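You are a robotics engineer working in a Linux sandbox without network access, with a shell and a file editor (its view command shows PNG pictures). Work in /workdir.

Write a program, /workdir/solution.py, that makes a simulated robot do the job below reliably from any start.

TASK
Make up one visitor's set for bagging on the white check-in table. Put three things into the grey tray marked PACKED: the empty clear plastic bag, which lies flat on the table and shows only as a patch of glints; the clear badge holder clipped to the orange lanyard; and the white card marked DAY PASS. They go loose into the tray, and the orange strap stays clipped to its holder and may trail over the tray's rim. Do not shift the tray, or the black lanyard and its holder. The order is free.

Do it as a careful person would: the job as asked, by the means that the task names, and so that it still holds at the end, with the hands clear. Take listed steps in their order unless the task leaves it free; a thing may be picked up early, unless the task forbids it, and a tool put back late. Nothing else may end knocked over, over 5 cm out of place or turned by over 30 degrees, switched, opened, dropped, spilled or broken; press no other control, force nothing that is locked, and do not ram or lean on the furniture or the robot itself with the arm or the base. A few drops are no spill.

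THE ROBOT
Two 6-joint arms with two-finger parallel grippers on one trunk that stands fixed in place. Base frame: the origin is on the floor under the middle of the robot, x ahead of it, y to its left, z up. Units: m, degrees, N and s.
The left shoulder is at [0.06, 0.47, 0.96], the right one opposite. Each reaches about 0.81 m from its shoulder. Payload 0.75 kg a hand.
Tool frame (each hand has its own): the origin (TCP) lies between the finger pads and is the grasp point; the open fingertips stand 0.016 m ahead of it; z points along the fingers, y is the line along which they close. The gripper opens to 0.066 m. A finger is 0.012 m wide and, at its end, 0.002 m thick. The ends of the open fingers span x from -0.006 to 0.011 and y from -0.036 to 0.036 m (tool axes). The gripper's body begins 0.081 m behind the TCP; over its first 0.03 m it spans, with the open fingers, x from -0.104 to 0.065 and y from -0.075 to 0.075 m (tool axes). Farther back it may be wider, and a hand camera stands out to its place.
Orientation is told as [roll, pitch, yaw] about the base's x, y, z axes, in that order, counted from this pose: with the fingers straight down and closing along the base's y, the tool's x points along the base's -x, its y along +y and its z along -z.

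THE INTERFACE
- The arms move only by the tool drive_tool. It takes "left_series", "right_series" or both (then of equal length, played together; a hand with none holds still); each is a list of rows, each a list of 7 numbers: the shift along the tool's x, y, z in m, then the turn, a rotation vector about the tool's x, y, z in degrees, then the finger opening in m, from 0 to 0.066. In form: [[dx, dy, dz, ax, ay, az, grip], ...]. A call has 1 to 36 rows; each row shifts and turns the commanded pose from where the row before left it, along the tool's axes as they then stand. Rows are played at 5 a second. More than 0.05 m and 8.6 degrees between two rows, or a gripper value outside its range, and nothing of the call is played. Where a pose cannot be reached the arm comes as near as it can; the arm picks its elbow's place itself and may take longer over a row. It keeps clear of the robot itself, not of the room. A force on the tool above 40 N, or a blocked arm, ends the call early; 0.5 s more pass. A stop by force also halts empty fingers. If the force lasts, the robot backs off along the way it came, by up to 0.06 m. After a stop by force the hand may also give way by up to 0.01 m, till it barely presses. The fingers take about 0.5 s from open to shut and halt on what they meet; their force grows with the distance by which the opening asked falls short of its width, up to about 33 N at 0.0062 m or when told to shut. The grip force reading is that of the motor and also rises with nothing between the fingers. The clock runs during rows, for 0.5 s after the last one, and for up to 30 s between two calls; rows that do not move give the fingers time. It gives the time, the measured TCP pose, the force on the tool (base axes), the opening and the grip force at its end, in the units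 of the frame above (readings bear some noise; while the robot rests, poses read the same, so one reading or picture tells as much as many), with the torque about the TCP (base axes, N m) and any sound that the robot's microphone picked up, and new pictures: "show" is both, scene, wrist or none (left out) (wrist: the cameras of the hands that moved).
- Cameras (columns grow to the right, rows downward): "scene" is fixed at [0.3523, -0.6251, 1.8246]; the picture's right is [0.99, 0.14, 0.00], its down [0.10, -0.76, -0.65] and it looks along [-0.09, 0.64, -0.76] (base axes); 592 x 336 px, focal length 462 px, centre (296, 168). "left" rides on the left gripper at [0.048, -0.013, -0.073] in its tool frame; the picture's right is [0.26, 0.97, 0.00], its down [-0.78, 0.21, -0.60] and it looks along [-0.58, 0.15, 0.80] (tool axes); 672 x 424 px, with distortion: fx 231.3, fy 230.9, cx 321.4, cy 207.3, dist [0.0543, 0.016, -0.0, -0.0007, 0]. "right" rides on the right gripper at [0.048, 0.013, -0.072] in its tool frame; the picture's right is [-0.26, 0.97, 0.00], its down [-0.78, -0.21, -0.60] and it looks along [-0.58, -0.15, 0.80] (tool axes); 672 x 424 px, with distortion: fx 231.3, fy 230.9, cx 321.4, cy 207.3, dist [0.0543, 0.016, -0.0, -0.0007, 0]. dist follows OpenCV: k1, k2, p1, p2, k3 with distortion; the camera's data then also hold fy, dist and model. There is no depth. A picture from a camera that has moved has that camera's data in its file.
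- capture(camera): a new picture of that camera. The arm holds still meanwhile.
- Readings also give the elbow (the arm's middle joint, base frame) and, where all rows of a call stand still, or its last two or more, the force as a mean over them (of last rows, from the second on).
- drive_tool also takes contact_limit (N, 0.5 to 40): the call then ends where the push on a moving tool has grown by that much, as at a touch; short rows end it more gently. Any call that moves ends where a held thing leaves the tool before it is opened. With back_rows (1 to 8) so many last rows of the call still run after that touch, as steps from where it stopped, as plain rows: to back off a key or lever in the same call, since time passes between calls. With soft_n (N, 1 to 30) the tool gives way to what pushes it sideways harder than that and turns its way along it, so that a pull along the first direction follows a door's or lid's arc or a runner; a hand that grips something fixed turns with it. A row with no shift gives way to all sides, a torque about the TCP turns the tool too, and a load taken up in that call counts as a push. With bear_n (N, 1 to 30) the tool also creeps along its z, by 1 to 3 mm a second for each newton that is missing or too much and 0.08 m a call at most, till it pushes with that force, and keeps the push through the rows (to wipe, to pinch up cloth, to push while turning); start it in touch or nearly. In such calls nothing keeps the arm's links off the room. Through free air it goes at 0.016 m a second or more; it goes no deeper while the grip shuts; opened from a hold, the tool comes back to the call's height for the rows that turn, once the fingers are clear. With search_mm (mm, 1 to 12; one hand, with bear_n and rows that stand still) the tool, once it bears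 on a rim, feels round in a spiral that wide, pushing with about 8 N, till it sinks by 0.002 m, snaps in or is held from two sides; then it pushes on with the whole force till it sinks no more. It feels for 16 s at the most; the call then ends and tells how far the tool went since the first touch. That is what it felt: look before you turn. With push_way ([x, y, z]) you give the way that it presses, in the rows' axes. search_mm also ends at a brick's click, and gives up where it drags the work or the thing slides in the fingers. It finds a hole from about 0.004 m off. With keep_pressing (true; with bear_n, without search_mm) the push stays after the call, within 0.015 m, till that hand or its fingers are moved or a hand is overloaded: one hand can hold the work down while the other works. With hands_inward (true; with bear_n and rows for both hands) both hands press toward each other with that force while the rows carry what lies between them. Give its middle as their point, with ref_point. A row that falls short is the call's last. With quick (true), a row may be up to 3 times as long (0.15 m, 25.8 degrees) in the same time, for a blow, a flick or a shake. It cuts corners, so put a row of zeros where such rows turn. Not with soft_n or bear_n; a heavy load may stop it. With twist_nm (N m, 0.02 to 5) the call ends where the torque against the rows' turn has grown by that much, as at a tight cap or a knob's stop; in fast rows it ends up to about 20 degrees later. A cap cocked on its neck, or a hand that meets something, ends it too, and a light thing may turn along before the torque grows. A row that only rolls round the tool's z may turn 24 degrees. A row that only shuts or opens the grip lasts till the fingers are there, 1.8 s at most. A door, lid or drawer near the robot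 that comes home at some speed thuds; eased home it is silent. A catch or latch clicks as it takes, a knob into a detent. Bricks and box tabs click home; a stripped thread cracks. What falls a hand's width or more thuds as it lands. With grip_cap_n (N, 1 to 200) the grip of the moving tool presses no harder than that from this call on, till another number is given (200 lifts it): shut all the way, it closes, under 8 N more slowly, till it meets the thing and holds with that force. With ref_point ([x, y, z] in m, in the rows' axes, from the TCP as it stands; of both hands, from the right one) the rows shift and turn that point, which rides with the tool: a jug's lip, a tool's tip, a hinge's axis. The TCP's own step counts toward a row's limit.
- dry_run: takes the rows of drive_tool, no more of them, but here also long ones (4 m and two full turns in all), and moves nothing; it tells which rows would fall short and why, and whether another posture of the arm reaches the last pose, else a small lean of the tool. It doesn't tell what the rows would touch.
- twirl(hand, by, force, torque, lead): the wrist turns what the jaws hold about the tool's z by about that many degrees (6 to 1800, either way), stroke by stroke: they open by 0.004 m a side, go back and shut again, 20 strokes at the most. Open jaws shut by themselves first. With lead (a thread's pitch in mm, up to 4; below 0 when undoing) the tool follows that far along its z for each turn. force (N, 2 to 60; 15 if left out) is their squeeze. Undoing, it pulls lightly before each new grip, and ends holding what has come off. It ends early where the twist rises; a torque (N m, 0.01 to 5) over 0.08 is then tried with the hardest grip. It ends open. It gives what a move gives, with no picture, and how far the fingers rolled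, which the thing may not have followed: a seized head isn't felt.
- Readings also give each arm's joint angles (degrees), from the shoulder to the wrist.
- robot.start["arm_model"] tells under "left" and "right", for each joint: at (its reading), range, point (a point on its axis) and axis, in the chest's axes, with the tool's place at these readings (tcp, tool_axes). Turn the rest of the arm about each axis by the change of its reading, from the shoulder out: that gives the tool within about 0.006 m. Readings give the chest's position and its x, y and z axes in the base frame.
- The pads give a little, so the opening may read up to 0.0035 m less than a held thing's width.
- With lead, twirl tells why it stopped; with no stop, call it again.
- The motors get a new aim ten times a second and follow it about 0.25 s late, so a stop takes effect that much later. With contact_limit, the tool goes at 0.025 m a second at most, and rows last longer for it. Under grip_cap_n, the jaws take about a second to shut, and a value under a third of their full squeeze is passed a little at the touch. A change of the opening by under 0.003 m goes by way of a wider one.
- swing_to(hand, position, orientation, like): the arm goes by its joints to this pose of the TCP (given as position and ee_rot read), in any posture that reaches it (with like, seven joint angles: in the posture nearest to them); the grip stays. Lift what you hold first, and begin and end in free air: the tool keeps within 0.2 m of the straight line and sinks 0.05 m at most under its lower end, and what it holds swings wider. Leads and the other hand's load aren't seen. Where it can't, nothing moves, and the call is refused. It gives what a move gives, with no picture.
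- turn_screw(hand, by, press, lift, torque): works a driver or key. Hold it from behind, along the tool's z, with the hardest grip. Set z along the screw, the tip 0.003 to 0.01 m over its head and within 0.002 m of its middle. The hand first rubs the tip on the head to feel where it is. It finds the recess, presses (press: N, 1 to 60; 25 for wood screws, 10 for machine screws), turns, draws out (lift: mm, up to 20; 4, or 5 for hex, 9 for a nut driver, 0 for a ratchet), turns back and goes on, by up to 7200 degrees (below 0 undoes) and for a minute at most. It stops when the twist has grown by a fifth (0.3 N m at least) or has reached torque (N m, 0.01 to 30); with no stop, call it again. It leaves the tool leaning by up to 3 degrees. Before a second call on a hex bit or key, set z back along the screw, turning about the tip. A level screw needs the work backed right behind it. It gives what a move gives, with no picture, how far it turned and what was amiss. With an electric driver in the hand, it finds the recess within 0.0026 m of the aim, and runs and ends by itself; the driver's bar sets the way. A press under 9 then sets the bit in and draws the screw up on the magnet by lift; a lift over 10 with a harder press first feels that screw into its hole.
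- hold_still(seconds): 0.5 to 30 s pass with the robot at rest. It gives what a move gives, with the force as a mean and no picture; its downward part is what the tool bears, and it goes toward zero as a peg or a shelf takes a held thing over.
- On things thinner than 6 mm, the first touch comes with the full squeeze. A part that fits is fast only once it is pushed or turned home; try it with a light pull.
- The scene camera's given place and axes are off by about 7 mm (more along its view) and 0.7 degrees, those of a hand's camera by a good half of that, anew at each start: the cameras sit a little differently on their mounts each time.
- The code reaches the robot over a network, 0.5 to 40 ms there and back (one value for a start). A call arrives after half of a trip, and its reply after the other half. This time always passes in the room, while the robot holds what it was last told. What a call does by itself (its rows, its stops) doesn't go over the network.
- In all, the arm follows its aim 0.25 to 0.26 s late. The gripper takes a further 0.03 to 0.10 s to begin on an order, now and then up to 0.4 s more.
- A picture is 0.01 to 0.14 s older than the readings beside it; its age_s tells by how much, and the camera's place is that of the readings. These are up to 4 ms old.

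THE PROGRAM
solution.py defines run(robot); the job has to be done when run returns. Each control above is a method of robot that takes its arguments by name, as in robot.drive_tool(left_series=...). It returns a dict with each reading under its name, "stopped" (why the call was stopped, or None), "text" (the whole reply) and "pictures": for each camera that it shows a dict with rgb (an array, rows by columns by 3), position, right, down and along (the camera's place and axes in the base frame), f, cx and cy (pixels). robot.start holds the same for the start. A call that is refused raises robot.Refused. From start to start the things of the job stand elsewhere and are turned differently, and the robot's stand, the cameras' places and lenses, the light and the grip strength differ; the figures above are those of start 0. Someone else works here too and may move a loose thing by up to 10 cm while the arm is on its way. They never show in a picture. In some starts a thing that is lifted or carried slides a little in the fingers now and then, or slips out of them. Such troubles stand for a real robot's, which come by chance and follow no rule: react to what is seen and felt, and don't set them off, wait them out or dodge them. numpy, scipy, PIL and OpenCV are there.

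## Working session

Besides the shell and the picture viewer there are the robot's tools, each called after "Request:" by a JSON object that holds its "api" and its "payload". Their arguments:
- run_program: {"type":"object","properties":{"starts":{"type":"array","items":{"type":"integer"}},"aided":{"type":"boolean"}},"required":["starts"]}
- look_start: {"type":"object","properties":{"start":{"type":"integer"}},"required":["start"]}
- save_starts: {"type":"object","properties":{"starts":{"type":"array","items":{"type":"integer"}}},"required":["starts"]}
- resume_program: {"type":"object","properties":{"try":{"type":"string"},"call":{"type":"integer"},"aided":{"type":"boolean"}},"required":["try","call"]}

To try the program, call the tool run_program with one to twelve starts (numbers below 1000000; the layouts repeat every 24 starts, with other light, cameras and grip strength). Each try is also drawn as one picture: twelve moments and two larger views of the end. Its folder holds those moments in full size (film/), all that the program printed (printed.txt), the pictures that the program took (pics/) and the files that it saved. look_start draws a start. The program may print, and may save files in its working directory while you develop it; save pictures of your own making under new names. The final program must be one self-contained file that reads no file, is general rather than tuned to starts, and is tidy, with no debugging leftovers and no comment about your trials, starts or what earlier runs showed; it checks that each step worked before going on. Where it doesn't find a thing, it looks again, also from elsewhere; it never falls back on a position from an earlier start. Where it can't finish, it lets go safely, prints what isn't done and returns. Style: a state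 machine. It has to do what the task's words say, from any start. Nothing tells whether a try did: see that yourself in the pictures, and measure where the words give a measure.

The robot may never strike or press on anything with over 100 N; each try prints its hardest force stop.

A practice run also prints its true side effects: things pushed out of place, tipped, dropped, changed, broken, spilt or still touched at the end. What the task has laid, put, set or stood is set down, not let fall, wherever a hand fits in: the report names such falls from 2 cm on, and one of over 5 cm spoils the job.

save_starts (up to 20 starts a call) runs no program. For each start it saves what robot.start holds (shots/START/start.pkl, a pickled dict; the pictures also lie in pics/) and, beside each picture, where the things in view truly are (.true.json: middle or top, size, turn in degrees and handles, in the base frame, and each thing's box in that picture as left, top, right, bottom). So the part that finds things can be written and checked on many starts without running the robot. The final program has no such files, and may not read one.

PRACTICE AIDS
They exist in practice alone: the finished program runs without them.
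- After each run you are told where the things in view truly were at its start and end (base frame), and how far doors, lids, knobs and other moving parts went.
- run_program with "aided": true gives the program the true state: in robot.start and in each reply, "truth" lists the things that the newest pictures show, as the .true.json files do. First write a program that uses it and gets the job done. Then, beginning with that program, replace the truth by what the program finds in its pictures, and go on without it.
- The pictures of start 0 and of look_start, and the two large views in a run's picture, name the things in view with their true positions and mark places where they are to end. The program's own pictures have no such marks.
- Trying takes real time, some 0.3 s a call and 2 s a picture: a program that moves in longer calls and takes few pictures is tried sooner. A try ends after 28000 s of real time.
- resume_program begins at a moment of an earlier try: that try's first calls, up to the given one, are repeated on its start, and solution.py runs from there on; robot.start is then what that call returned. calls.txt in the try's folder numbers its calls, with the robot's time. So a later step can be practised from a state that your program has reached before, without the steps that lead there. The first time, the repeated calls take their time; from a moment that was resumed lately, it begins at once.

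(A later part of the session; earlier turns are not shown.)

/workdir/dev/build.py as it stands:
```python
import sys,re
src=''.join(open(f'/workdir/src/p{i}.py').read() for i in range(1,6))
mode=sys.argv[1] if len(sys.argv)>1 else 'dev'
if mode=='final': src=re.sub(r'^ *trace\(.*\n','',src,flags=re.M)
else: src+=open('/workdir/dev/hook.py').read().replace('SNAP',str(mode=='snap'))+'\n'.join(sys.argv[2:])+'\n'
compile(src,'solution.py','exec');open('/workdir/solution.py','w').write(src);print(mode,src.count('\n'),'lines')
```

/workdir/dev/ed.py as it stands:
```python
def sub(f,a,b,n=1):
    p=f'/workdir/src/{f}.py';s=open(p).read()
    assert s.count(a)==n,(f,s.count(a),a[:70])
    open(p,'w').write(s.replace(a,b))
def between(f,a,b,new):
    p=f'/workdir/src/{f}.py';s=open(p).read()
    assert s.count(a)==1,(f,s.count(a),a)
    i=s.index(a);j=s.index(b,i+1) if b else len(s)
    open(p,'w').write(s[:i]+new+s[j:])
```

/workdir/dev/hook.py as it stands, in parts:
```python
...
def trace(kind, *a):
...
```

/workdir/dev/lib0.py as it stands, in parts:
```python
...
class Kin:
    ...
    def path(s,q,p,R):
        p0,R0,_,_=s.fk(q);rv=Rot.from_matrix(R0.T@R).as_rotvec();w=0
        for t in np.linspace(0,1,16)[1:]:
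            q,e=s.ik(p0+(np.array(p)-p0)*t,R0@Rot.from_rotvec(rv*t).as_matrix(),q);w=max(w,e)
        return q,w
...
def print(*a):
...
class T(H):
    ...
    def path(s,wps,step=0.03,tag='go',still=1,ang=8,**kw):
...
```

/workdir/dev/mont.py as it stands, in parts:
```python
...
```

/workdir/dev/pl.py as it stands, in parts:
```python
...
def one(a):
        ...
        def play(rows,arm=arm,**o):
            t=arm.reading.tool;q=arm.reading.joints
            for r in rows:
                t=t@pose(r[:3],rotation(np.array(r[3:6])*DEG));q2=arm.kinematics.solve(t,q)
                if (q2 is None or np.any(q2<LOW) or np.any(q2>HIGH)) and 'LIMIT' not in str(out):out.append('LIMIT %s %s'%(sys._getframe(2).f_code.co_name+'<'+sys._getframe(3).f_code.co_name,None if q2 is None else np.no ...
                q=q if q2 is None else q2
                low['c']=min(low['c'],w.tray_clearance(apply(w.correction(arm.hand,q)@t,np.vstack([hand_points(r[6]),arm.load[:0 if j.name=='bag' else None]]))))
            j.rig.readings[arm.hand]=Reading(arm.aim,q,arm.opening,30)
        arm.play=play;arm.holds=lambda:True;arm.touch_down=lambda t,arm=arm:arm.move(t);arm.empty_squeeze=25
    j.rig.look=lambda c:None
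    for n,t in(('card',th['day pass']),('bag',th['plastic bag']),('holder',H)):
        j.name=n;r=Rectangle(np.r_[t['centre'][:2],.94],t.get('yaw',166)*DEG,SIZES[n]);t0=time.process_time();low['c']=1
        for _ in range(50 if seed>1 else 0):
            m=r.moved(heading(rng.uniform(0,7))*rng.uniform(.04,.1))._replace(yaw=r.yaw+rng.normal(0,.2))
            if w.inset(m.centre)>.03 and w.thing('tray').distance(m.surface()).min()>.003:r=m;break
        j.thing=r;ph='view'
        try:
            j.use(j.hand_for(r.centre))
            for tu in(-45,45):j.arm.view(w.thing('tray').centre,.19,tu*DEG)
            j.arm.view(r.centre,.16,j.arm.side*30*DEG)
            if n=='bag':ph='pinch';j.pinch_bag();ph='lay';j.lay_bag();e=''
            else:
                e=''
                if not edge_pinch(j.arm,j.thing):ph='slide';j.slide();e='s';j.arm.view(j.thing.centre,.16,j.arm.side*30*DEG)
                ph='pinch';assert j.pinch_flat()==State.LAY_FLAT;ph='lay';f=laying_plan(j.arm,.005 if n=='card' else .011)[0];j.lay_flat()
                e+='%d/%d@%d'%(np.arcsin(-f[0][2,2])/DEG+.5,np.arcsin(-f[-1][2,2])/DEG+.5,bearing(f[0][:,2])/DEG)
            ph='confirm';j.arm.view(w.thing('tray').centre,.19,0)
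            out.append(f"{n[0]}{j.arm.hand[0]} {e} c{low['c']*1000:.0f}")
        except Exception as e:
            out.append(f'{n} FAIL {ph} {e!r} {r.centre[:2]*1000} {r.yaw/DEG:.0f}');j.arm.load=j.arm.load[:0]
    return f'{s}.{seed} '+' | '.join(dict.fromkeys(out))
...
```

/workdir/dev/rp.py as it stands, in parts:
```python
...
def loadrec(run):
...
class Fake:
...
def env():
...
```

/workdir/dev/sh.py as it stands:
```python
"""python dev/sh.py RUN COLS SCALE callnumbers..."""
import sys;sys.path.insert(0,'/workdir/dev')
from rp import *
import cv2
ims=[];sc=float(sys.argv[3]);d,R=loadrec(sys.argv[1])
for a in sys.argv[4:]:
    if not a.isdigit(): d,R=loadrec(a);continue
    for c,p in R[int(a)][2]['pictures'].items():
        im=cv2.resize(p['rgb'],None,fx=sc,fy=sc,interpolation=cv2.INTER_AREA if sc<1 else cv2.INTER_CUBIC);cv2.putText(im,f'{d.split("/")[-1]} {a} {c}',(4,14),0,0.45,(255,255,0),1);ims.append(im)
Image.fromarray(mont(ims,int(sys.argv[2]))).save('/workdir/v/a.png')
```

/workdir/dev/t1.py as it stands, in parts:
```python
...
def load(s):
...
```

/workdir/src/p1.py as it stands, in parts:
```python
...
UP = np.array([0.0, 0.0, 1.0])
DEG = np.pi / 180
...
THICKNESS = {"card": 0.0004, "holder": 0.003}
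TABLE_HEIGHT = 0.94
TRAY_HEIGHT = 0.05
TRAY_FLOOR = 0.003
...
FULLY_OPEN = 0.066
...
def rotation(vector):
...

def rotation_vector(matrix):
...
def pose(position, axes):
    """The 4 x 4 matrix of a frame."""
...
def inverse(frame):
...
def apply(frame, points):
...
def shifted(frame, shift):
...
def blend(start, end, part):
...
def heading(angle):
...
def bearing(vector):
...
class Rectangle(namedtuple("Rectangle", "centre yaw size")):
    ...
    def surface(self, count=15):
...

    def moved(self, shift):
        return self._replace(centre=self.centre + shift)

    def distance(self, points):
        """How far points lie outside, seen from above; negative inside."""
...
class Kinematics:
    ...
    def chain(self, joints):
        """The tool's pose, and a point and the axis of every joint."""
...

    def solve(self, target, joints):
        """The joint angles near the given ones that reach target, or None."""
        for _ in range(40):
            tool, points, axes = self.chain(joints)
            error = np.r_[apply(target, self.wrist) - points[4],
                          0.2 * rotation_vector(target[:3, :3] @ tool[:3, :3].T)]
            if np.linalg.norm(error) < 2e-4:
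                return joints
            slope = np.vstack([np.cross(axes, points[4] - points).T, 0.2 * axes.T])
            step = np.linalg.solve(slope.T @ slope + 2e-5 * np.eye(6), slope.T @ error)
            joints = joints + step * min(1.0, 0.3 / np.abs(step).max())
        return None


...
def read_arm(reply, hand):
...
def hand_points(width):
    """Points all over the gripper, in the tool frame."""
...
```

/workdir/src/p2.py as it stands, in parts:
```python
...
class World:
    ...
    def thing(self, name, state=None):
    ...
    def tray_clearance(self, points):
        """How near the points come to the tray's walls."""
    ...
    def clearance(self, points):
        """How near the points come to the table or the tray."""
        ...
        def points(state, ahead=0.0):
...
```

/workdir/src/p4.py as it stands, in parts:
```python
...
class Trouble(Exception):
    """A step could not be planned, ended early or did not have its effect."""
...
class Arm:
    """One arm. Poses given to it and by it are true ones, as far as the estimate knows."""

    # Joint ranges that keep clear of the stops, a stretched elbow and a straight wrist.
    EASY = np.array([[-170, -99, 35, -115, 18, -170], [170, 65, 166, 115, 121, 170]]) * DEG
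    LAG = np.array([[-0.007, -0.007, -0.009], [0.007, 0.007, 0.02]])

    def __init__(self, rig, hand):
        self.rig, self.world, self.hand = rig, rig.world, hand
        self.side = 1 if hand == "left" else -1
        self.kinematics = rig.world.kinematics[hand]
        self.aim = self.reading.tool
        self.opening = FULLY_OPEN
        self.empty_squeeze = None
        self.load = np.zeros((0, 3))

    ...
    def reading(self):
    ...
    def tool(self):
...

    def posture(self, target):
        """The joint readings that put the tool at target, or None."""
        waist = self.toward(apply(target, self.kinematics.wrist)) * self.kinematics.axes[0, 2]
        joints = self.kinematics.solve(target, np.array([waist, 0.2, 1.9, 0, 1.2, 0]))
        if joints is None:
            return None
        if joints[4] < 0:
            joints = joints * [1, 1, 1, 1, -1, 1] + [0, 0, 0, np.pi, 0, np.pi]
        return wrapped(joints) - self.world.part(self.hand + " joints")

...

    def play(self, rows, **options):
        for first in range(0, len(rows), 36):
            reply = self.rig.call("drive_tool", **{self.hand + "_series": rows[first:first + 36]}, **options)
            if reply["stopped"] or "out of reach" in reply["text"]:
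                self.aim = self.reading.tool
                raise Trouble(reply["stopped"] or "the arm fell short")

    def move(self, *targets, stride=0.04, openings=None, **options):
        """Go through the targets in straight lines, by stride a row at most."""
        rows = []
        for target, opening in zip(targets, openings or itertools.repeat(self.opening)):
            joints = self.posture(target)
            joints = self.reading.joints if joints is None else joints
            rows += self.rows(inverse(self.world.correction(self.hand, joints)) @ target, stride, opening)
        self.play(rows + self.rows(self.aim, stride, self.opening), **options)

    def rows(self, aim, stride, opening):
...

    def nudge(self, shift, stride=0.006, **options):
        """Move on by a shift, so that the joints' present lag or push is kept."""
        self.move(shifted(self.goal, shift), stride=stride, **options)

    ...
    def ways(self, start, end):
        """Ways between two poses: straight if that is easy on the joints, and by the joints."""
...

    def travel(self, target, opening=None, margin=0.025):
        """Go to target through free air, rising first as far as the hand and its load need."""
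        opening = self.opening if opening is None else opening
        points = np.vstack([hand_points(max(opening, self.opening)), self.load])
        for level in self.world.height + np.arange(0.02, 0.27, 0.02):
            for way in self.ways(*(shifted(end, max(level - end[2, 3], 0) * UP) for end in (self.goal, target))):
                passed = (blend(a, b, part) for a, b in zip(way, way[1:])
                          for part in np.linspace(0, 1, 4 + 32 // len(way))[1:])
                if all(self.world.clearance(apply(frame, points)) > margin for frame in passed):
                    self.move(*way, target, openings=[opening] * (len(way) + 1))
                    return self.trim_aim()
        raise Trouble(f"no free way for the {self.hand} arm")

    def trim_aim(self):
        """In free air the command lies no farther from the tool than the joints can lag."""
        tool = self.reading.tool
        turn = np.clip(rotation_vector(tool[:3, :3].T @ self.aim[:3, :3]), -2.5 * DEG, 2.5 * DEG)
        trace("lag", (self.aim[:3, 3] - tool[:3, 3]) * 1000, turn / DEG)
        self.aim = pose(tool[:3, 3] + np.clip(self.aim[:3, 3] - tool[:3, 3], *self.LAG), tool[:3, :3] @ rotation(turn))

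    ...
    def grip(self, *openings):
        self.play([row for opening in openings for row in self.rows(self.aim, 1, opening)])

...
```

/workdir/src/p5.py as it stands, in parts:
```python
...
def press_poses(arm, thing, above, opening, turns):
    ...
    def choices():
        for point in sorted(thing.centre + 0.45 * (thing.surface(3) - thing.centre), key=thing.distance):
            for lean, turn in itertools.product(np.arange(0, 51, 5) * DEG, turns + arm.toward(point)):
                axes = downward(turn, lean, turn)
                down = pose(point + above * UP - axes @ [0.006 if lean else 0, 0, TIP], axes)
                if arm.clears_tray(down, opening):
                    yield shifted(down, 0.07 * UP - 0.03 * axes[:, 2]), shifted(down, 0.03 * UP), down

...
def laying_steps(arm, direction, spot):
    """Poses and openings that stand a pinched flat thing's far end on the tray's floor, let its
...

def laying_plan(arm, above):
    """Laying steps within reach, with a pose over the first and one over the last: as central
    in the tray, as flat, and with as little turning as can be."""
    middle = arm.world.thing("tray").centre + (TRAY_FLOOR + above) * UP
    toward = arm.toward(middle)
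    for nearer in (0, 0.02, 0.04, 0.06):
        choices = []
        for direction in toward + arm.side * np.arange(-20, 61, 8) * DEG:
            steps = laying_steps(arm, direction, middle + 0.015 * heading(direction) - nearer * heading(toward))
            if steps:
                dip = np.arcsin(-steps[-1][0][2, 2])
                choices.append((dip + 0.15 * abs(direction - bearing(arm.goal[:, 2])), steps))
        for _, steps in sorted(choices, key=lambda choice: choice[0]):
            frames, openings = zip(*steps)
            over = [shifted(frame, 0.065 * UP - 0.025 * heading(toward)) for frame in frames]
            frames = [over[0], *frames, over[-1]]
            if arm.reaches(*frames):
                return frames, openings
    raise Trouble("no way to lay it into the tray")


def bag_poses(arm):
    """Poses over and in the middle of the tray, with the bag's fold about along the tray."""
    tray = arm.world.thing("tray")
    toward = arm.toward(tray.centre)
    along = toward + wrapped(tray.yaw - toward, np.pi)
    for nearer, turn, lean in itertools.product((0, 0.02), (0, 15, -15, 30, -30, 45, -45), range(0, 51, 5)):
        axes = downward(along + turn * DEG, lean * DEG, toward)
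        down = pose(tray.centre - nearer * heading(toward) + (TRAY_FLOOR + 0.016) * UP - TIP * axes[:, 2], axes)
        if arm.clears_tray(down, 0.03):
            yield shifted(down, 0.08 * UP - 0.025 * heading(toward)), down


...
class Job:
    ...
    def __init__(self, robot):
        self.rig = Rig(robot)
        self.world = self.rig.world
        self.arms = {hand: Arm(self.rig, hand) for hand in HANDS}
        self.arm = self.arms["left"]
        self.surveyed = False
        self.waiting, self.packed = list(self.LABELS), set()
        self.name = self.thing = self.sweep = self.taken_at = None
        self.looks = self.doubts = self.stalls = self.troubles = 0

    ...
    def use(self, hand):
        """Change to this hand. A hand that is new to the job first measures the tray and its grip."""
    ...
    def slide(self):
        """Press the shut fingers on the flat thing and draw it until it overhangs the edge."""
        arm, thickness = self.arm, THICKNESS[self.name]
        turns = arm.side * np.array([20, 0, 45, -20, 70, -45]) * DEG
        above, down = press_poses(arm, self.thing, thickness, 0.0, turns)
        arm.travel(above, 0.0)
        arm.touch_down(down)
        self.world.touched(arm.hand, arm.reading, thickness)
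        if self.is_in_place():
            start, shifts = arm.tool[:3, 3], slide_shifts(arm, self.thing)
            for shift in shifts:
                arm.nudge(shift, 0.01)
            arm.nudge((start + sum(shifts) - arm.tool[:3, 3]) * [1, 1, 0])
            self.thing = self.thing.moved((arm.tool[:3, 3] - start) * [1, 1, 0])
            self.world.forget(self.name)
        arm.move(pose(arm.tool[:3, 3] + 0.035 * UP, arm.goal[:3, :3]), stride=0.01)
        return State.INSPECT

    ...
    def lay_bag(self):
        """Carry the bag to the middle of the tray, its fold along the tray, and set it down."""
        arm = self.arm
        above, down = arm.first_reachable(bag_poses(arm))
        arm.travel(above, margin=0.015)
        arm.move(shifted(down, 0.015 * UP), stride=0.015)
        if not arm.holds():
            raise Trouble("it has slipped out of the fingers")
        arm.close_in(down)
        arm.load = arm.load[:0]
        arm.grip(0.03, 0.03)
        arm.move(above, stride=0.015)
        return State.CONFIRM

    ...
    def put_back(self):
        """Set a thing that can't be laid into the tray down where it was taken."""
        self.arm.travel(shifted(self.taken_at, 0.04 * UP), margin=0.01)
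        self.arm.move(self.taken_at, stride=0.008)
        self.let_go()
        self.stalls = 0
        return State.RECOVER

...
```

```bash
cd /workdir && cat > /tmp/a.py <<'E'
import sys;sys.path.insert(0,'dev')
from rp import *
d,R=loadrec('013_start9');G=env();globals().update({k:v for k,v in G.items() if not k.startswith('__')})
np.set_printoptions(precision=3)
op=G['laying_plan']
def lp(arm,above):
    fr,o=op(arm,above);w=arm.world
    for f,k in zip(fr[1:],o):print('plan',f[:3,3],round(np.arcsin(-f[2,2])/DEG),round(k,3),round(w.tray_clearance(apply(f,hand_points(k))),3))
    if arm.hand=='right':
      for i in (74,75,76):
        r=read_arm(R[i][2],'right');f=w.tool('right',r);P=apply(f,hand_points(r.width))
        c=np.hypot(w.thing('tray').distance(P),np.maximum(P[:,2]-w.height-.05,0))
        print(i,f[:3,3],round(np.arcsin(-f[2,2])/DEG),c.min(),hand_points(r.width)[c.argmin()],P[:,2].min()-w.height,apply(f,arm.load.mean(0)))
    return fr,o
G['laying_plan']=lp
G['run'](Fake(R))
E
python /tmp/a.py; python dev/sh.py 013_start9 2 1.0 79 013_start6 81 013_start22 85 010_start22 131
```

```text
plan [0.501 0.061 1.022] 36 0.0 0.015
plan [0.503 0.061 1.025] 36 0.008 0.019
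plan [0.498 0.06  1.016] 42 0.014 0.02
plan [0.494 0.059 1.004] 45 0.019 0.014
plan [0.493 0.059 0.993] 51 0.028 0.015
plan [0.473 0.055 1.005] 51 0.028 0.028
plan [0.494 0.068 1.022] 39 0.0 0.019
plan [0.495 0.069 1.025] 39 0.008 0.022
plan [0.491 0.065 1.017] 39 0.011 0.014
plan [0.489 0.063 1.009] 45 0.018 0.017
plan [0.489 0.062 0.999] 51 0.025 0.019
plan [0.475 0.048 1.011] 51 0.025 0.018
74 [0.494 0.069 1.026] 40 0.02381717689146491 [-0.04   0.078 -0.081] 0.06928527509251403 [0.521 0.098 0.994]
75 [0.495 0.069 1.026] 40 0.023824968937545585 [-0.04   0.078 -0.081] 0.0668904636735762 [0.521 0.098 0.994]
76 [0.478 0.048 0.983] 54 0.0008821849850943865 [ 0.021  0.04  -0.042] 0.017846341539926702 [0.499 0.069 0.942]
The day pass is in the tray.
The plastic bag is in the tray.
The orange lanyard's badge holder is in the tray.
```

View /workdir/v/a.png

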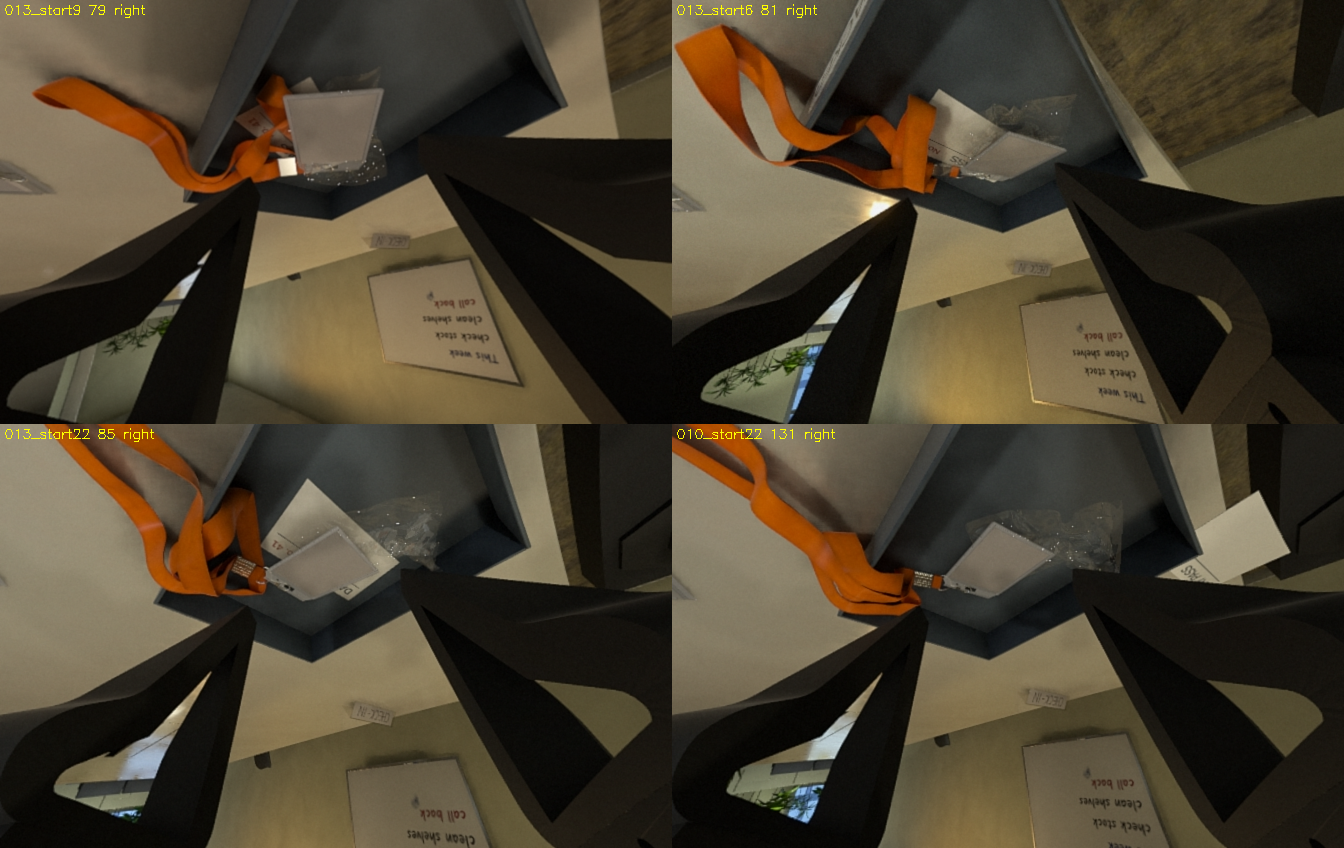

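```bash
cd /workdir && cat > dev/lag.py <<'E'
import sys;sys.path.insert(0,'dev')
from rp import *
import matplotlib;matplotlib.use('Agg');import matplotlib.pyplot as plt
E
python -c "import matplotlib" 2>&1; cat > dev/lag.py <<'E'
import sys;sys.path.insert(0,'dev')
from rp import *
out={}
for run in sys.argv[1:]:
    d,R=loadrec(run);G=env();Arm=G['Arm'];DEG=G['DEG'];op=Arm.play;D={'left':[],'right':[]}
    def play(self,rows,**k):
        op(self,rows,**k);K=self.kinematics;q=self.reading.joints
        qr=K.solve(self.reading.tool,q);t=self.aim;qs=[K.solve(t,q)]
        for r in rows[::-1]:
            t=t@G['inverse'](G['pose'](r[:3],G['rotation'](np.array(r[3:6])*DEG)));qs.append(K.solve(t,qs[-1]))
        f=sys._getframe(1);names=[]
        while f:names.append(f.f_code.co_name);f=f.f_back
        D[self.hand].append((np.array(qs[::-1]),qr,names[:4],self.reading.tool[2,3]))
    Arm.play=play
    G['print']=lambda*a:None
    G['run'](Fake(R));out[run]=D
pickle.dump(out,open('v/lag.pkl','wb'))
E
python dev/lag.py 013_start9 013_start6 013_start22; cat > /tmp/b.py <<'E'
import pickle,numpy as np
np.set_printoptions(precision=2,suppress=True,linewidth=200)
O=pickle.load(open('v/lag.pkl','rb'));DEG=np.pi/180
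for run,D in O.items():
  for h in D:
    o=[]
    for j in range(6):
        e={1:[],-1:[]}
        for qs,qr,n,z in D[h]:
            if z<.97:continue
            q=qs[:,j]/DEG;dq=np.diff(q);dq=dq[np.abs(dq)>.02]
            if not len(dq):continue
            s=int(np.sign(dq[-1]));run_=0
            for x in dq[::-1]:
                if x*s<0:break
                run_+=abs(x)
            if run_>3:e[s].append(q[-1]-qr[j]/DEG)
        o.append(' '.join('%.2f±%.2f'%(np.median(v),np.std(v)) if v else '-' for v in e.values()))
    print(run[4:],h[0],' | '.join(o))
for qs,qr,n,z in O['013_start9']['right'][-9:]:print(n[1:3],(qs[-1]-qs[0])/DEG,(qs[-1]-qr)/DEG)
E
python /tmp/b.py
```

```text
Traceback (most recent call last):
  File "<string>", line 1, in <module>
    import matplotlib
ModuleNotFoundError: No module named 'matplotlib'Traceback (most recent call last):
  File "<string>", line 47, in run
  File "<string>", line 27, in __init__
  File "<string>", line 41, in keep
  File "<string>", line 10, in _log
TypeError: <lambda>() got an unexpected keyword argument 'file'

During handling of the above exception, another exception occurred:

Traceback (most recent call last):
  File "<string>", line 48, in run
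  File "<string>", line 10, in _log
TypeError: <lambda>() got an unexpected keyword argument 'file'

During handling of the above exception, another exception occurred:

Traceback (most recent call last):
  File "/workdir/dev/lag.py", line 16, in <module>
    G['run'](Fake(R));out[run]=D
    ~~~~~~~~^^^^^^^^^
  File "<string>", line 50, in run
  File "<string>", line 10, in _log
TypeError: <lambda>() got an unexpected keyword argument 'file'
Traceback (most recent call last):
  File "/tmp/b.py", line 3, in <module>
    O=pickle.load(open('v/lag.pkl','rb'));DEG=np.pi/180
                  ~~~~^^^^^^^^^^^^^^^^^^
FileNotFoundError: [Errno 2] No such file or directory: 'v/lag.pkl'
```

```bash
cd /workdir && sed -i "/G\['print'\]/d" dev/lag.py && python dev/lag.py 013_start9 013_start6 013_start22 >/dev/null; python /tmp/b.py
```

```text
start9 l 0.10±0.19 -0.06±0.28 | 0.30±0.26 -1.84±0.85 | 0.58±0.35 -0.41±0.44 | 0.09±0.31 -0.40±0.00 | -0.03±0.20 -0.40±0.26 | 0.49±0.30 -0.00±0.32
start9 r -0.04±0.05 -0.34±0.31 | -0.09±0.46 -2.16±0.66 | 0.42±0.24 -0.06±0.86 | 0.88±0.07 0.44±0.06 | -0.07±0.20 -0.82±0.16 | 0.05±0.11 -0.33±0.23
start6 l 0.15±0.10 -0.17±0.68 | 0.14±0.34 -0.82±0.73 | 0.54±0.40 -0.03±0.61 | 0.15±0.11 -0.10±0.00 | -0.11±0.38 -0.62±0.35 | 0.28±0.22 -0.01±0.49
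start6 r -0.12±0.12 -0.22±0.05 | -0.45±0.33 -1.85±0.71 | 0.79±0.56 -0.10±0.47 | 0.58±0.06 0.34±0.27 | -0.18±0.22 -0.30±0.39 | 0.32±0.27 -0.15±0.18
start22 l -0.20±0.21 -0.36±0.62 | 0.35±0.23 -1.39±0.52 | 0.36±0.32 -0.13±0.53 | 0.23±0.11 0.14±0.01 | 0.05±0.31 -0.48±0.26 | 0.12±0.22 -0.41±0.53
start22 r -0.13±0.06 -0.45±0.13 | -0.34±0.34 -1.59±0.60 | 0.25±0.09 -0.82±0.65 | 0.83±0.01 0.41±0.28 | 0.13±0.11 -0.51±0.10 | 0.09±0.24 -0.09±0.13
['nudge', 'pinch_flat'] [-0.   -5.66 -1.42  2.29 -0.12 -7.45] [ 0.04 -1.85 -0.66  0.56 -0.53 -0.02]
['travel', 'lay_flat'] [ -24.56   18.78  -67.59   84.03  -26.54 -123.56] [-0.34  0.19 -0.92  0.88 -0.05 -0.33]
['lay_flat', 'run'] [-0.06  6.46 -1.74 -0.46 -4.7   0.64] [-0.18 -0.09 -0.32  0.4  -0.82  0.38]
['nudge', 'close_in'] [-0.1   0.66  0.59 -0.01 -1.25  0.03] [-0.21 -0.18  0.23  0.55 -0.69  0.28]
['lay_flat', 'run'] [0. 0. 0. 0. 0. 0.] [-0.2  -0.2   0.27  0.54 -0.71  0.29]
['lay_flat', 'run'] [ 0.08  0.07 -2.59  2.18 14.42 -1.61] [-0.04 -2.82  0.85  0.82 -0.81 -0.13]
['lay_flat', 'run'] [ 0.06 -5.53 -2.74  0.31  8.26 -0.6 ] [-0.05 -2.76  0.22  0.71 -0.53 -0.14]
['travel', 'view'] [-1.27 -5.06  3.7   3.8   5.23 84.13] [-0.38 -2.5   0.42  0.77 -0.07 -0.11]
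['travel', 'park'] [-50.92 -53.39  49.11   0.1   39.3   -0.  ] [ 0.21 -0.74  0.8  -0.3  -0.18 -0.19]
```

```bash
cd /workdir && cat > /tmp/b.py <<'E'
import sys;sys.path.insert(0,'dev')
from rp import *
G=env();np.set_printoptions(precision=1,suppress=True,linewidth=200)
O=pickle.load(open('v/lag.pkl','rb'));DEG=np.pi/180
st=pickle.load(open('shots/0/start.pkl','rb'))
for run,D in O.items():
  for h in D:
    K=G['Kinematics'](st,h);e={1:[],-1:[]};j=1
    for qs,qr,n,z in D[h]:
            if z<.97:continue
            q=qs[:,j]/DEG;dq=np.diff(q);dq=dq[np.abs(dq)>.02]
            if not len(dq):continue
            s=int(np.sign(dq[-1]));run_=0
            for x in dq[::-1]:
                if x*s<0:break
                run_+=abs(x)
            r=np.linalg.norm((K.chain(qr)[0][:3,3]-K.shoulder)[:2])
            if run_>4:e[s].append((r,q[-1]-qr[j]/DEG))
    for s in e:print(run[4:],h[0],s,' '.join('%.2f:%.1f'%v for v in sorted(e[s])))
E
python /tmp/b.py
```

```text
start9 l 1 0.53:0.5 0.56:0.7 0.58:0.3 0.59:0.0 0.60:0.3 0.62:0.1 0.64:-0.0
start9 l -1 0.22:-0.7 0.25:0.1 0.29:-0.1 0.37:-1.1 0.52:-2.2 0.52:-1.7 0.52:-1.9 0.56:-1.8 0.63:-2.4
start9 r 1 0.60:-0.9 0.66:0.2 0.69:-0.1
start9 r -1 0.22:-0.7 0.41:-1.9 0.44:-1.9 0.46:-2.2 0.61:-2.5 0.64:-2.8 0.66:-2.8
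start6 l 1 0.49:0.6 0.51:0.2 0.52:0.3 0.52:-0.2 0.54:0.7 0.55:0.1 0.57:0.1 0.62:-0.4
start6 l -1 0.22:-0.3 0.27:-0.4 0.30:-0.3 0.40:-0.8 0.49:-2.0 0.50:-1.5 0.52:-2.1
start6 r 1 0.57:-0.6 0.58:-0.0 0.65:-0.9 0.67:-0.3
start6 r -1 0.23:-1.2 0.42:-1.8 0.45:-1.7 0.45:-1.8 0.58:-2.6 0.63:-2.8 0.65:-3.4
start22 l 1 0.49:0.4 0.50:0.2 0.50:0.6 0.51:-0.0 0.53:0.4 0.54:0.6 0.54:0.1
start22 l -1 0.21:-0.4 0.27:-1.0 0.29:-1.4 0.30:-0.6 0.33:-1.1 0.48:-1.7 0.49:-1.7 0.49:-2.0 0.51:-1.9
start22 r 1 0.53:0.2 0.55:-0.6 0.58:-0.1 0.61:-0.6
start22 r -1 0.22:-0.8 0.33:-1.3 0.34:-1.5 0.35:-1.7 0.55:-2.5 0.57:-2.5
```

```bash
cd /workdir && cat > /tmp/e.py <<'E'
import sys;sys.path.insert(0,'/workdir/dev')
from ed import *
sub('p1','''    def solve(self, target, joints):''','''    def steepness(self, tool):
        """How steeply the upper arm rises when the tool has this pose."""
        upper, fore = np.linalg.norm(np.diff(self.points[[1, 2, 4]], axis=0), axis=1)
        span = apply(tool, self.wrist) - self.shoulder
        length = np.linalg.norm(span)
        cosine = (upper ** 2 + length ** 2 - fore ** 2) / (2 * upper * length)
        return np.arcsin(span[2] / length) + np.arccos(min(cosine, 1))

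    def raised(self, tool, rate):
        """The tool's pose with the shoulder raised by rate for each metre of reach."""
        outward = heading(bearing(apply(tool, self.wrist) - self.shoulder))
        turn = rotation(rate * (outward @ (tool[:3, 3] - self.shoulder)) * np.cross(outward, UP))
        return pose(self.shoulder - turn @ self.shoulder, turn) @ tool

    def solve(self, target, joints):''')
sub('p4','''    LAG = np.array([[-0.007, -0.007, -0.009], [0.007, 0.007, 0.02]])
''','''    # How far friction holds a rising shoulder back for each metre of reach, and the lag besides.
    SHOULDER_PLAY = 3.5 * DEG
    LAG = np.array([0.008, 0.008, 0.014])
''')
sub('p4','''        self.aim = self.reading.tool
        self.opening = FULLY_OPEN''','''        self.aim, self.rising = self.reading.tool, False
        self.opening = FULLY_OPEN''')
sub('p4','''                self.aim = self.reading.tool
''','''                self.aim, self.rising = self.reading.tool, False
''')
between('p4','    def move(self','    def nudge','''    def move(self, *targets, stride=0.04, openings=None, pressing=False):
        """Go through the targets in straight lines, by stride a row at most."""
        rows = []
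        for target, opening in zip(targets, openings or itertools.repeat(self.opening)):
            joints = self.posture(target)
            correction = self.world.correction(self.hand, self.reading.joints if joints is None else joints)
            rows += self.rows(inverse(correction) @ target, stride, opening, pressing)
        self.play(rows + [self.row(self.aim, self.rising, self.opening)])

    def rows(self, aim, stride, opening, pressing):
        """The rows of a straight line. Unless the tool is to press, a rising shoulder is sent
        ahead by its play."""
        start, way, rows = self.aim, inverse(self.aim) @ aim, []
        turn = np.linalg.norm(rotation_vector(way[:3, :3])) / DEG
        count = int(max(np.linalg.norm(way[:3, 3]) / stride, turn / min(7.5, 600 * stride))) + 1
        for part in np.arange(1, count + 1) / count:
            frame = blend(start, aim, part)
            rise = self.kinematics.steepness(frame) - self.kinematics.steepness(self.aim)
            if abs(rise) > 0.02 * DEG and self.rising != (rise > 0 and not pressing):
                rows.append(self.row(self.aim, not self.rising, opening))
            rows.append(self.row(frame, self.rising, opening))
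        return rows

    def row(self, aim, rising, opening):
        before = self.kinematics.raised(self.aim, self.rising * self.SHOULDER_PLAY)
        step = inverse(before) @ self.kinematics.raised(aim, rising * self.SHOULDER_PLAY)
        self.aim, self.rising, self.opening = aim, rising, opening
        return np.r_[step[:3, 3], rotation_vector(step[:3, :3]) / DEG, opening].tolist()

''')
sub('p4','''    def play(self, rows, **options):''','''    def play(self, rows):''')
sub('p4','''rows[first:first + 36]}, **options)''','''rows[first:first + 36]})''')
sub('p4','''        self.play([row for opening in openings for row in self.rows(self.aim, 1, opening)])''','''        self.play([self.row(self.aim, self.rising, opening) for opening in openings])''')
sub('p4','*self.LAG)','-self.LAG, self.LAG)')
between('p4','    def travel(self','        raise Trouble(f"no free','''    def travel(self, target, opening=None, hang=0.0, stride=0.04):
        """Go to target through free air, rising first as far as the hand, its load and what
        hangs that far below the load need."""
        opening = self.opening if opening is None else opening
        hand = hand_points(max(opening, self.opening))

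        def is_free(frame):
            return self.world.clearance(np.vstack([apply(frame, hand), apply(frame, self.load) - hang * UP])) > 0.022

        for level in self.world.height + np.arange(0.02, 0.31, 0.02):
            for way in self.ways(*(shifted(end, max(level - end[2, 3], 0) * UP) for end in (self.goal, target))):
                parts = np.linspace(0, 1, 4 + 32 // len(way))[1:]
                if all(is_free(blend(a, b, part)) for a, b in zip(way, way[1:]) for part in parts):
                    self.move(*way, target, stride=stride, openings=[opening] * (len(way) + 1))
                    return self.trim_aim()
''')
sub('p1','''TABLE_HEIGHT =''','''HANG = {"card": 0.0, "holder": 0.065}
TABLE_HEIGHT =''')
sub('p5','def laying_plan(arm, above):','def laying_plan(arm, above, hang):')
sub('p5','''            over = [shifted(frame, 0.065 * UP - 0.025 * heading(toward)) for frame in frames]
            frames = [over[0], *frames, over[-1]]
''','''            upward = UP - 0.35 * heading(toward)
            frames = [shifted(frames[0], (0.07 + hang) * upward), *frames, shifted(frames[-1], 0.06 * upward)]
''')
sub('p5','''        arm = self.arm
        (above, standing, _, *lowering, risen), openings = laying_plan(arm, 0.005 if self.name == "card" else 0.011)
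        arm.travel(above, margin=0.02)
''','''        arm, hang = self.arm, HANG[self.name]
        frames, openings = laying_plan(arm, 0.005 if self.name == "card" else 0.011, hang)
        above, standing, _, *lowering, risen = frames
        arm.travel(above, hang=hang, stride=0.022)
        trace("snap", self.rig, "scene")
''')
sub('p5','arm.travel(above, margin=0.015)','arm.travel(above, stride=0.03)')
sub('p5','0.04 * UP), margin=0.01)','0.04 * UP), hang=HANG.get(self.name, 0.0))')
sub('p5','arm.nudge(shift, 0.01)','arm.nudge(shift, 0.01, pressing=True)')
sub('p5','* [1, 1, 0])\n            self.thing = self.thing.moved','* [1, 1, 0], pressing=True)\n            self.thing = self.thing.moved')
E
python /tmp/e.py; sed -i "s/else .011)\[0\]/else .011,HANG[n])[0]/" dev/pl.py; time OMP_NUM_THREADS=1 python dev/pl.py 0 1 2 5| cut -c1-200
```

```text
12.0 hr 39/51@7 c0
16.0 hr 39/51@12 c0
17.0 hr 39/51@7 c0
21.0 cl s36/51@0 c0
7.1 hr 39/51@13 c0
12.1 hr 39/51@8 c0
15.1 cl s39/51@-2 c0
17.1 hr 39/51@8 c0
18.1 cl s36/51@2 c0
19.1 hr 39/51@19 c0
21.1 cl s36/51@0 c0
3.2 bag FAIL lay Trouble('no free way for the left arm') [694. 182.] 163
13.2 cl 36/48@8 c1
17.2 hr s36/48@0 c0
18.2 cl s36/48@2 c0
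21.2 cl s36/51@0 c0
1.5 hr s39/48@47 c0
5.5 bag FAIL lay Trouble('no free way for the left arm') [674. 176.] 171
9.5 holder FAIL lay Trouble('no way to lay it into the tray') [ 398. -169.] 182
15.5 cl s39/51@-2 c0
21.5 cl s36/51@0 c0
real	1m38.417s
user	3m13.925s
sys	0m0.171s
```

```bash
cd /workdir && cat > /tmp/e.py <<'E'
import sys;sys.path.insert(0,'/workdir/dev')
from ed import *
sub('p4','''    def posture(self, target):''','''    def lifted(self, frame, height):
        """A pose that much higher; far out it is also drawn in, so that it stays within reach."""
        span = (frame[:3, 3] - self.kinematics.shoulder) * [1, 1, 0]
        return shifted(frame, max(height, 0) * (UP - 4 * max(np.linalg.norm(span) - 0.5, 0) * span))

    def posture(self, target):''')
sub('p4','shifted(end, max(level - end[2, 3], 0) * UP)','self.lifted(end, level - end[2, 3])')
sub('p5','''            upward = UP - 0.35 * heading(toward)
            frames = [shifted(frames[0], (0.07 + hang) * upward), *frames, shifted(frames[-1], 0.06 * upward)]
''','''            frames = [arm.lifted(frames[0], 0.07 + hang), *frames, arm.lifted(frames[-1], 0.06)]
''')
sub('p5','shifted(down, 0.08 * UP - 0.025 * heading(toward)), down','arm.lifted(down, 0.08), down')
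sub('p5','shifted(down, 0.07 * UP - 0.03 * axes[:, 2])','arm.lifted(down, 0.095)')
s=open('/workdir/dev/pl.py').read()
s=s.replace('''            t=arm.reading.tool;q=arm.reading.joints
            for r in rows:
                t=t@pose(r[:3],rotation(np.array(r[3:6])*DEG));q2''','''            q=arm.reading.joints
            for r,t in rows:
                assert np.linalg.norm(r[:3])<.05 and np.linalg.norm(r[3:6])<8.6,r
                q2''').replace("arm.play=play;","arm.play=play;arm.row=lambda a,b,c,o=arm.row:(o(a,b,c),a);")
open('/workdir/dev/pl.py','w').write(s)
E
python /tmp/e.py; time OMP_NUM_THREADS=1 python dev/pl.py 0 1 2 5| cut -c1-200; python dev/build.py snap
```

```text
9.5 holder FAIL lay Trouble('no way to lay it into the tray') [ 398. -169.] 182
snap 1401 lines
real	1m41.069s
user	3m18.551s
sys	0m0.205s
```

```bash
cd /workdir && cat > /tmp/e.py <<'E'
import sys;sys.path.insert(0,'/workdir/dev')
from ed import *
sub('p5','''    middle = arm.world.thing("tray").centre + (TRAY_FLOOR + above) * UP
    toward = arm.toward(middle)
    for nearer in (0, 0.02, 0.04, 0.06):
        choices = []
        for direction in toward + arm.side * np.arange(-20, 61, 8) * DEG:
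            steps = laying_steps(arm, direction, middle + 0.015 * heading(direction) - nearer * heading(toward))
''','''    for spot in arm.world.thing("tray").middle_points(5, 0.35):
        choices = []
        for direction in arm.toward(spot) + arm.side * np.arange(-20, 61, 8) * DEG:
            steps = laying_steps(arm, direction, spot + 0.015 * heading(direction) + (TRAY_FLOOR + above) * UP)
''')
sub('p5','''sorted(thing.centre + 0.45 * (thing.surface(3) - thing.centre), key=thing.distance):''','''thing.middle_points(3, 0.45):''')
sub('p5','''    for nearer, turn, lean in itertools.product((0, 0.02), (0, 15, -15, 30, -30, 45, -45), range(0, 51, 5)):
''','''    turns, leans = (0, 15, -15, 30, -30, 45, -45), range(0, 51, 5)
    for spot, turn, lean in itertools.product(tray.middle_points(3, 0.2), turns, leans):
''')
sub('p5','pose(tray.centre - nearer * heading(toward) + (TRAY','pose(spot + (TRAY')
sub('p1','''    def moved(self''','''    def middle_points(self, count, share):
        """Points spread over that share of length and width, the most central first."""
        return self.centre + share * np.array(sorted(self.surface(count) - self.centre, key=np.linalg.norm))

    def moved(self''')
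E
python /tmp/e.py; cat > /tmp/a.py <<'E'
import sys;sys.path.insert(0,'dev')
from pl import *
for l in Pool(2).map(one,[(9,k) for k in range(4,24)]):print(l.split('|')[-1],end=';')
E
OMP_NUM_THREADS=1 python /tmp/a.py;python dev/build.py snap
```

```text
 hr s39/48@62 c13; hr s39/48@64 c13; hr s39/51@39 c14; hr s39/48@62 c12; hr s39/51@47 c14; hr s39/48@62 c12; hr s39/51@47 c17; hr s36/48@38 c12; hr s39/48@54 c13; hr s39/51@31 c12; hr s39/48@41 c14; hr s42/48@64 c14; hr 36/48@39 c14; hr s39/48@63 c13; hr s39/48@62 c13; hr s39/48@39 c14; hr s39/48@61 c13; hr s39/48@62 c13; hr s39/48@37 c14; hr s39/48@63 c12;snap 1404 lines
```

Request:
{"api": "run_program", "payload": {"starts": [1,9,19,10], "aided": true}}

```text
start 1: the program ran to its end; ended at 168 s after 102 calls; force stops 0; side effects: none; picture: runs/014_start1/film.png
truly, at the start (base frame, m): plastic bag middle [0.618, 0.263, 0.941], its own corners [[0.678, 0.197, 0.942], [0.702, 0.294, 0.941], [0.559, 0.329, 0.94], [0.535, 0.233, 0.943]], 100% lying open; packed tray middle [0.424, 0.135, 0.965], turned 176.0 degrees; orange lanyard's badge holder middle [0.332, -0.13, 0.942], turned 180.0 degrees; day pass middle [0.466, 0.361, 0.94], turned 97.0 degrees; swivel ring middle [0.405, -0.12, 0.942], turned to 0.0 degrees (shut 0.0, open 360.0); tape crimp middle [0.423, -0.113, 0.942], turned to -0.6 degrees (shut -170.0, open 170.0); orange lanyard middle [0.438, -0.111, 0.947], its own corners [[0.441, -0.116, 0.941], [0.441, -0.116, 0.943], [0.434, -0.098, 0.943], [0.434, -0.098, 0.941]], 75% lying open; short black lanyard middle [0.641, -0.274, 0.947], its own corners [[0.653, -0.18, 0.944], [0.671, -0.188, 0.946], [0.653, -0.18, 0.946], [0.671, -0.188, 0.944]], 80% lying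 open
truly, at the end (base frame, m): plastic bag middle [0.427, 0.128, 0.955], its own corners [[0.486, 0.076, 0.968], [0.485, 0.174, 0.951], [0.359, 0.165, 0.952], [0.379, 0.099, 0.981]], 68% lying open; packed tray middle [0.424, 0.135, 0.965], turned 176.0 degrees; orange lanyard's badge holder middle [0.396, 0.17, 0.958], turned -158.0 degrees; day pass middle [0.454, 0.138, 0.943], turned 68.0 degrees; tape crimp middle [0.433, 0.141, 0.957], turned to -43.8 degrees (shut -170.0, open 170.0); short black lanyard middle [0.641, -0.274, 0.947], its own corners [[0.653, -0.18, 0.944], [0.671, -0.188, 0.946], [0.653, -0.18, 0.946], [0.671, -0.188, 0.944]], 80% lying open
truly, parts that move: swivel ring turns from 0 (shut) to 360 (open) degrees: 0 at the start, 0 to 148 on the way, 148 at the end; tape crimp turns from -170 (shut) to 170 (open) degrees: -0.6 at the start, -43.8 to -0.3 on the way, -43.8 at the end; snap hook turns from -75 (shut) to 143 (open) degrees: 137.5 at the start, 137.5 to 137.5 on the way, 137.5 at the end; tape crimp turns from -170 (shut) to 170 (open) degrees: -0.6 at the start, -0.6 to -0.6 on the way, -0.6 at the end; tape crimp turns from -170 (shut) to 170 (open) degrees: -0.3 at the start, -0.3 to -0.3 on the way, -0.3 at the end; tape crimp turns from -170 (shut) to 170 (open) degrees: -43.8 at the start, -43.8 to -43.8 on the way, -43.8 at the end
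The day pass is in the tray.
The plastic bag is in the tray.
The orange lanyard's badge holder is in the tray.

start 9: the program ran to its end; ended at 154 s after 87 calls; force stops 0; side effects: none; picture: runs/014_start9/film.png
truly, at the start (base frame, m): plastic bag middle [0.668, 0.263, 0.941], its own corners [[0.728, 0.197, 0.943], [0.752, 0.294, 0.941], [0.609, 0.329, 0.94], [0.585, 0.232, 0.941]], 100% lying open; packed tray middle [0.51, 0.09, 0.965], turned -90.0 degrees; orange lanyard's badge holder middle [0.382, -0.13, 0.942], turned 180.0 degrees; day pass middle [0.413, 0.42, 0.94], turned -123.0 degrees; swivel ring middle [0.455, -0.12, 0.942], turned to 0.0 degrees (shut 0.0, open 360.0)
truly, at the end (base frame, m): plastic bag middle [0.509, 0.081, 0.956], its own corners [[0.553, 0.015, 0.971], [0.579, 0.108, 0.963], [0.464, 0.133, 0.956], [0.432, 0.075, 0.947]], 68% lying open; packed tray middle [0.51, 0.09, 0.965], turned -90.0 degrees; orange lanyard's badge holder middle [0.503, 0.108, 0.967], turned -99.0 degrees; day pass middle [0.541, 0.087, 0.943], turned -116.0 degrees
truly, parts that move: swivel ring turns from 0 (shut) to 360 (open) degrees: 0 at the start, -11.2 to 8.3 on the way, 8.3 at the end; tape crimp turns from -170 (shut) to 170 (open) degrees: -0.6 at the start, -0.6 to -0.6 on the way, -0.6 at the end; tape crimp turns from -170 (shut) to 170 (open) degrees: -0.3 at the start, -0.3 to -0.3 on the way, -0.3 at the end; tape crimp turns from -170 (shut) to 170 (open) degrees: -0.3 at the start, -0.6 to -0.3 on the way, -0.3 at the end; snap hook turns from -75 (shut) to 143 (open) degrees: 137.5 at the start, 137.5 to 137.5 on the way, 137.5 at the end; swivel ring turns from 0 (shut) to 360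 (open) degrees: 0 at the start, 0 to 0 on the way, 0 at the end; swivel ring turns from 0 (shut) to 360 (open) degrees: 0 at the start, 0 to 0 on the way, 0 at the end; tape crimp turns from -170 (shut) to 170 (open) degrees: -0.2 at the start, -0.2 to -0.2 on the way, -0.2 at the end
The day pass is in the tray.
The plastic bag is in the tray.
The orange lanyard's badge holder is in the tray.

start 19: the program ran to its end; ended at 158 s after 100 calls; force stops 0; side effects: none; picture: runs/014_start19/film.png
truly, at the start (base frame, m): plastic bag middle [0.618, 0.213, 0.941], its own corners [[0.678, 0.147, 0.943], [0.702, 0.244, 0.941], [0.559, 0.279, 0.94], [0.535, 0.182, 0.941]], 100% lying open; packed tray middle [0.527, 0.026, 0.965], turned -92.0 degrees; orange lanyard's badge holder middle [0.332, -0.18, 0.942], turned 180.0 degrees; day pass middle [0.441, 0.281, 0.94], turned 17.0 degrees; swivel ring middle [0.405, -0.17, 0.942], turned to 0.0 degrees (shut 0.0, open 360.0); tape crimp middle [0.423, -0.163, 0.942], turned to -0.6 degrees (shut -170.0, open 170.0); orange lanyard middle [0.438, -0.161, 0.947], its own corners [[0.441, -0.166, 0.941], [0.441, -0.166, 0.943], [0.434, -0.148, 0.943], [0.434, -0.148, 0.941]], 75% lying open; short black lanyard middle [0.641, -0.324, 0.947], its own corners [[0.653, -0.23, 0.944], [0.671, -0.238, 0.946], [0.653, -0.23, 0.946], [0.671, -0.238, 0.944]], 80% lying open
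truly, at the end (base frame, m): plastic bag middle [0.554, 0.0, 0.955], its own corners [[0.632, -0.017, 0.946], [0.577, 0.065, 0.944], [0.481, 0.015, 0.952], [0.522, -0.048, 0.995]], 63% lying open; packed tray middle [0.527, 0.026, 0.965], turned -92.0 degrees; orange lanyard's badge holder middle [0.542, 0.044, 0.953], turned -173.0 degrees; day pass middle [0.554, 0.023, 0.943], turned 13.0 degrees; short black lanyard middle [0.641, -0.324, 0.947], its own corners [[0.653, -0.23, 0.944], [0.671, -0.238, 0.946], [0.653, -0.23, 0.946], [0.671, -0.238, 0.944]], 80% lying open
truly, parts that move: swivel ring turns from 0 (shut) to 360 (open) degrees: 0 at the start, -5.6 to 119.8 on the way, -5.6 at the end; tape crimp turns from -170 (shut) to 170 (open) degrees: -0.6 at the start, -0.6 to -0.6 on the way, -0.6 at the end; tape crimp turns from -170 (shut) to 170 (open) degrees: -0.6 at the start, -0.6 to -0.6 on the way, -0.6 at the end; tape crimp turns from -170 (shut) to 170 (open) degrees: -0.3 at the start, -0.3 to -0.3 on the way, -0.3 at the end; swivel ring turns from 0 (shut) to 360 (open) degrees: 0 at the start, 0 to 0 on the way, 0 at the end; snap hook turns from -75 (shut) to 143 (open) degrees: 137.5 at the start, 137.5 to 137.5 on the way, 137.5 at the end; swivel ring turns from 0 (shut) to 360 (open) degrees: 0 at the start, 0 to 0 on the way, 0 at the end; tape crimp turns from -170 (shut) to 170 (open) degrees: -0.5 at the start, -0.5 to -0.5 on the way, -0.5 at the end
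The day pass is in the tray.
The plastic bag is in the tray.
The orange lanyard's badge holder is in the tray.

start 10: the program ran to its end; ended at 151 s after 90 calls; force stops 0; side effects: none; picture: runs/014_start10/film.png
truly, at the start (base frame, m): plastic bag middle [0.568, 0.163, 0.941], its own corners [[0.628, 0.097, 0.943], [0.652, 0.194, 0.941], [0.509, 0.229, 0.94], [0.485, 0.132, 0.941]], 100% lying open; packed tray middle [0.35, -0.001, 0.965], turned -171.0 degrees; orange lanyard's badge holder middle [0.282, -0.23, 0.942], turned 180.0 degrees; day pass middle [0.327, 0.27, 0.94], turned -143.0 degrees; swivel ring middle [0.355, -0.22, 0.942], turned to 0.0 degrees (shut 0.0, open 360.0); tape crimp middle [0.373, -0.213, 0.942], turned to -0.6 degrees (shut -170.0, open 170.0); orange lanyard middle [0.388, -0.211, 0.947], its own corners [[0.391, -0.216, 0.941], [0.391, -0.216, 0.943], [0.384, -0.198, 0.943], [0.384, -0.198, 0.941]], 75% lying open; short black lanyard middle [0.591, -0.374, 0.947], its own corners [[0.603, -0.28, 0.944], [0.621, -0.288, 0.946], [0.603, -0.28, 0.946], [0.621, -0.288, 0.944]], 80% lying open; tape crimp middle [0.618, -0.269, 0.945], turned to -0.3 degrees (shut -170.0, open 170.0); swivel ring middle [0.626, -0.252, 0.945], turned to 0.0 degrees (shut 0.0, open 360.0)
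truly, at the end (base frame, m): plastic bag middle [0.322, 0.015, 0.955], its own corners [[0.288, -0.058, 0.966], [0.37, -0.043, 0.961], [0.342, 0.087, 0.958], [0.266, 0.073, 0.961]], 73% lying open; packed tray middle [0.35, -0.001, 0.965], turned -171.0 degrees; orange lanyard's badge holder middle [0.371, 0.017, 0.964], turned -158.0 degrees; day pass middle [0.378, -0.021, 0.943], turned -173.0 degrees; short black lanyard middle [0.591, -0.374, 0.947], its own corners [[0.603, -0.28, 0.944], [0.621, -0.288, 0.946], [0.603, -0.28, 0.946], [0.621, -0.288, 0.944]], 80% lying open; orange lanyard middle [0.393, -0.124, 0.963], its own corners [[0.398, -0.03, 0.946], [0.398, -0.03, 0.945], [0.379, -0.023, 0.945], [0.379, -0.023, 0.946]], 49% lying open; tape crimp middle [0.618, -0.269, 0.945], turned to -0.3 degrees (shut -170.0, open 170.0)
truly, parts that move: swivel ring turns from 0 (shut) to 360 (open) degrees: 0 at the start, 0 to 0 on the way, 0 at the end; tape crimp turns from -170 (shut) to 170 (open) degrees: -0.6 at the start, -0.6 to -0.6 on the way, -0.6 at the end; tape crimp turns from -170 (shut) to 170 (open) degrees: -0.3 at the start, -0.3 to -0.3 on the way, -0.3 at the end; swivel ring turns from 0 (shut) to 360 (open) degrees: 0 at the start, 0 to 0 on the way, 0 at the end; tape crimp turns from -170 (shut) to 170 (open) degrees: -0.6 at the start, -0.6 to -0.3 on the way, -0.3 at the end; swivel ring turns from 0 (shut) to 360 (open) degrees: 0 at the start, 0 to 0 on the way, 0 at the end; snap hook turns from -75 (shut) to 143 (open) degrees: 137.5 at the start, 137.5 to 137.5 on the way, 137.5 at the end; tape crimp turns from -170 (shut) to 170 (open) degrees: 10.1 at the start, 10.1 to 10.1 on the way, 10.1 at the end
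The day pass is in the tray.
The plastic bag is in the tray.
The orange lanyard's badge holder is in the tray.
```

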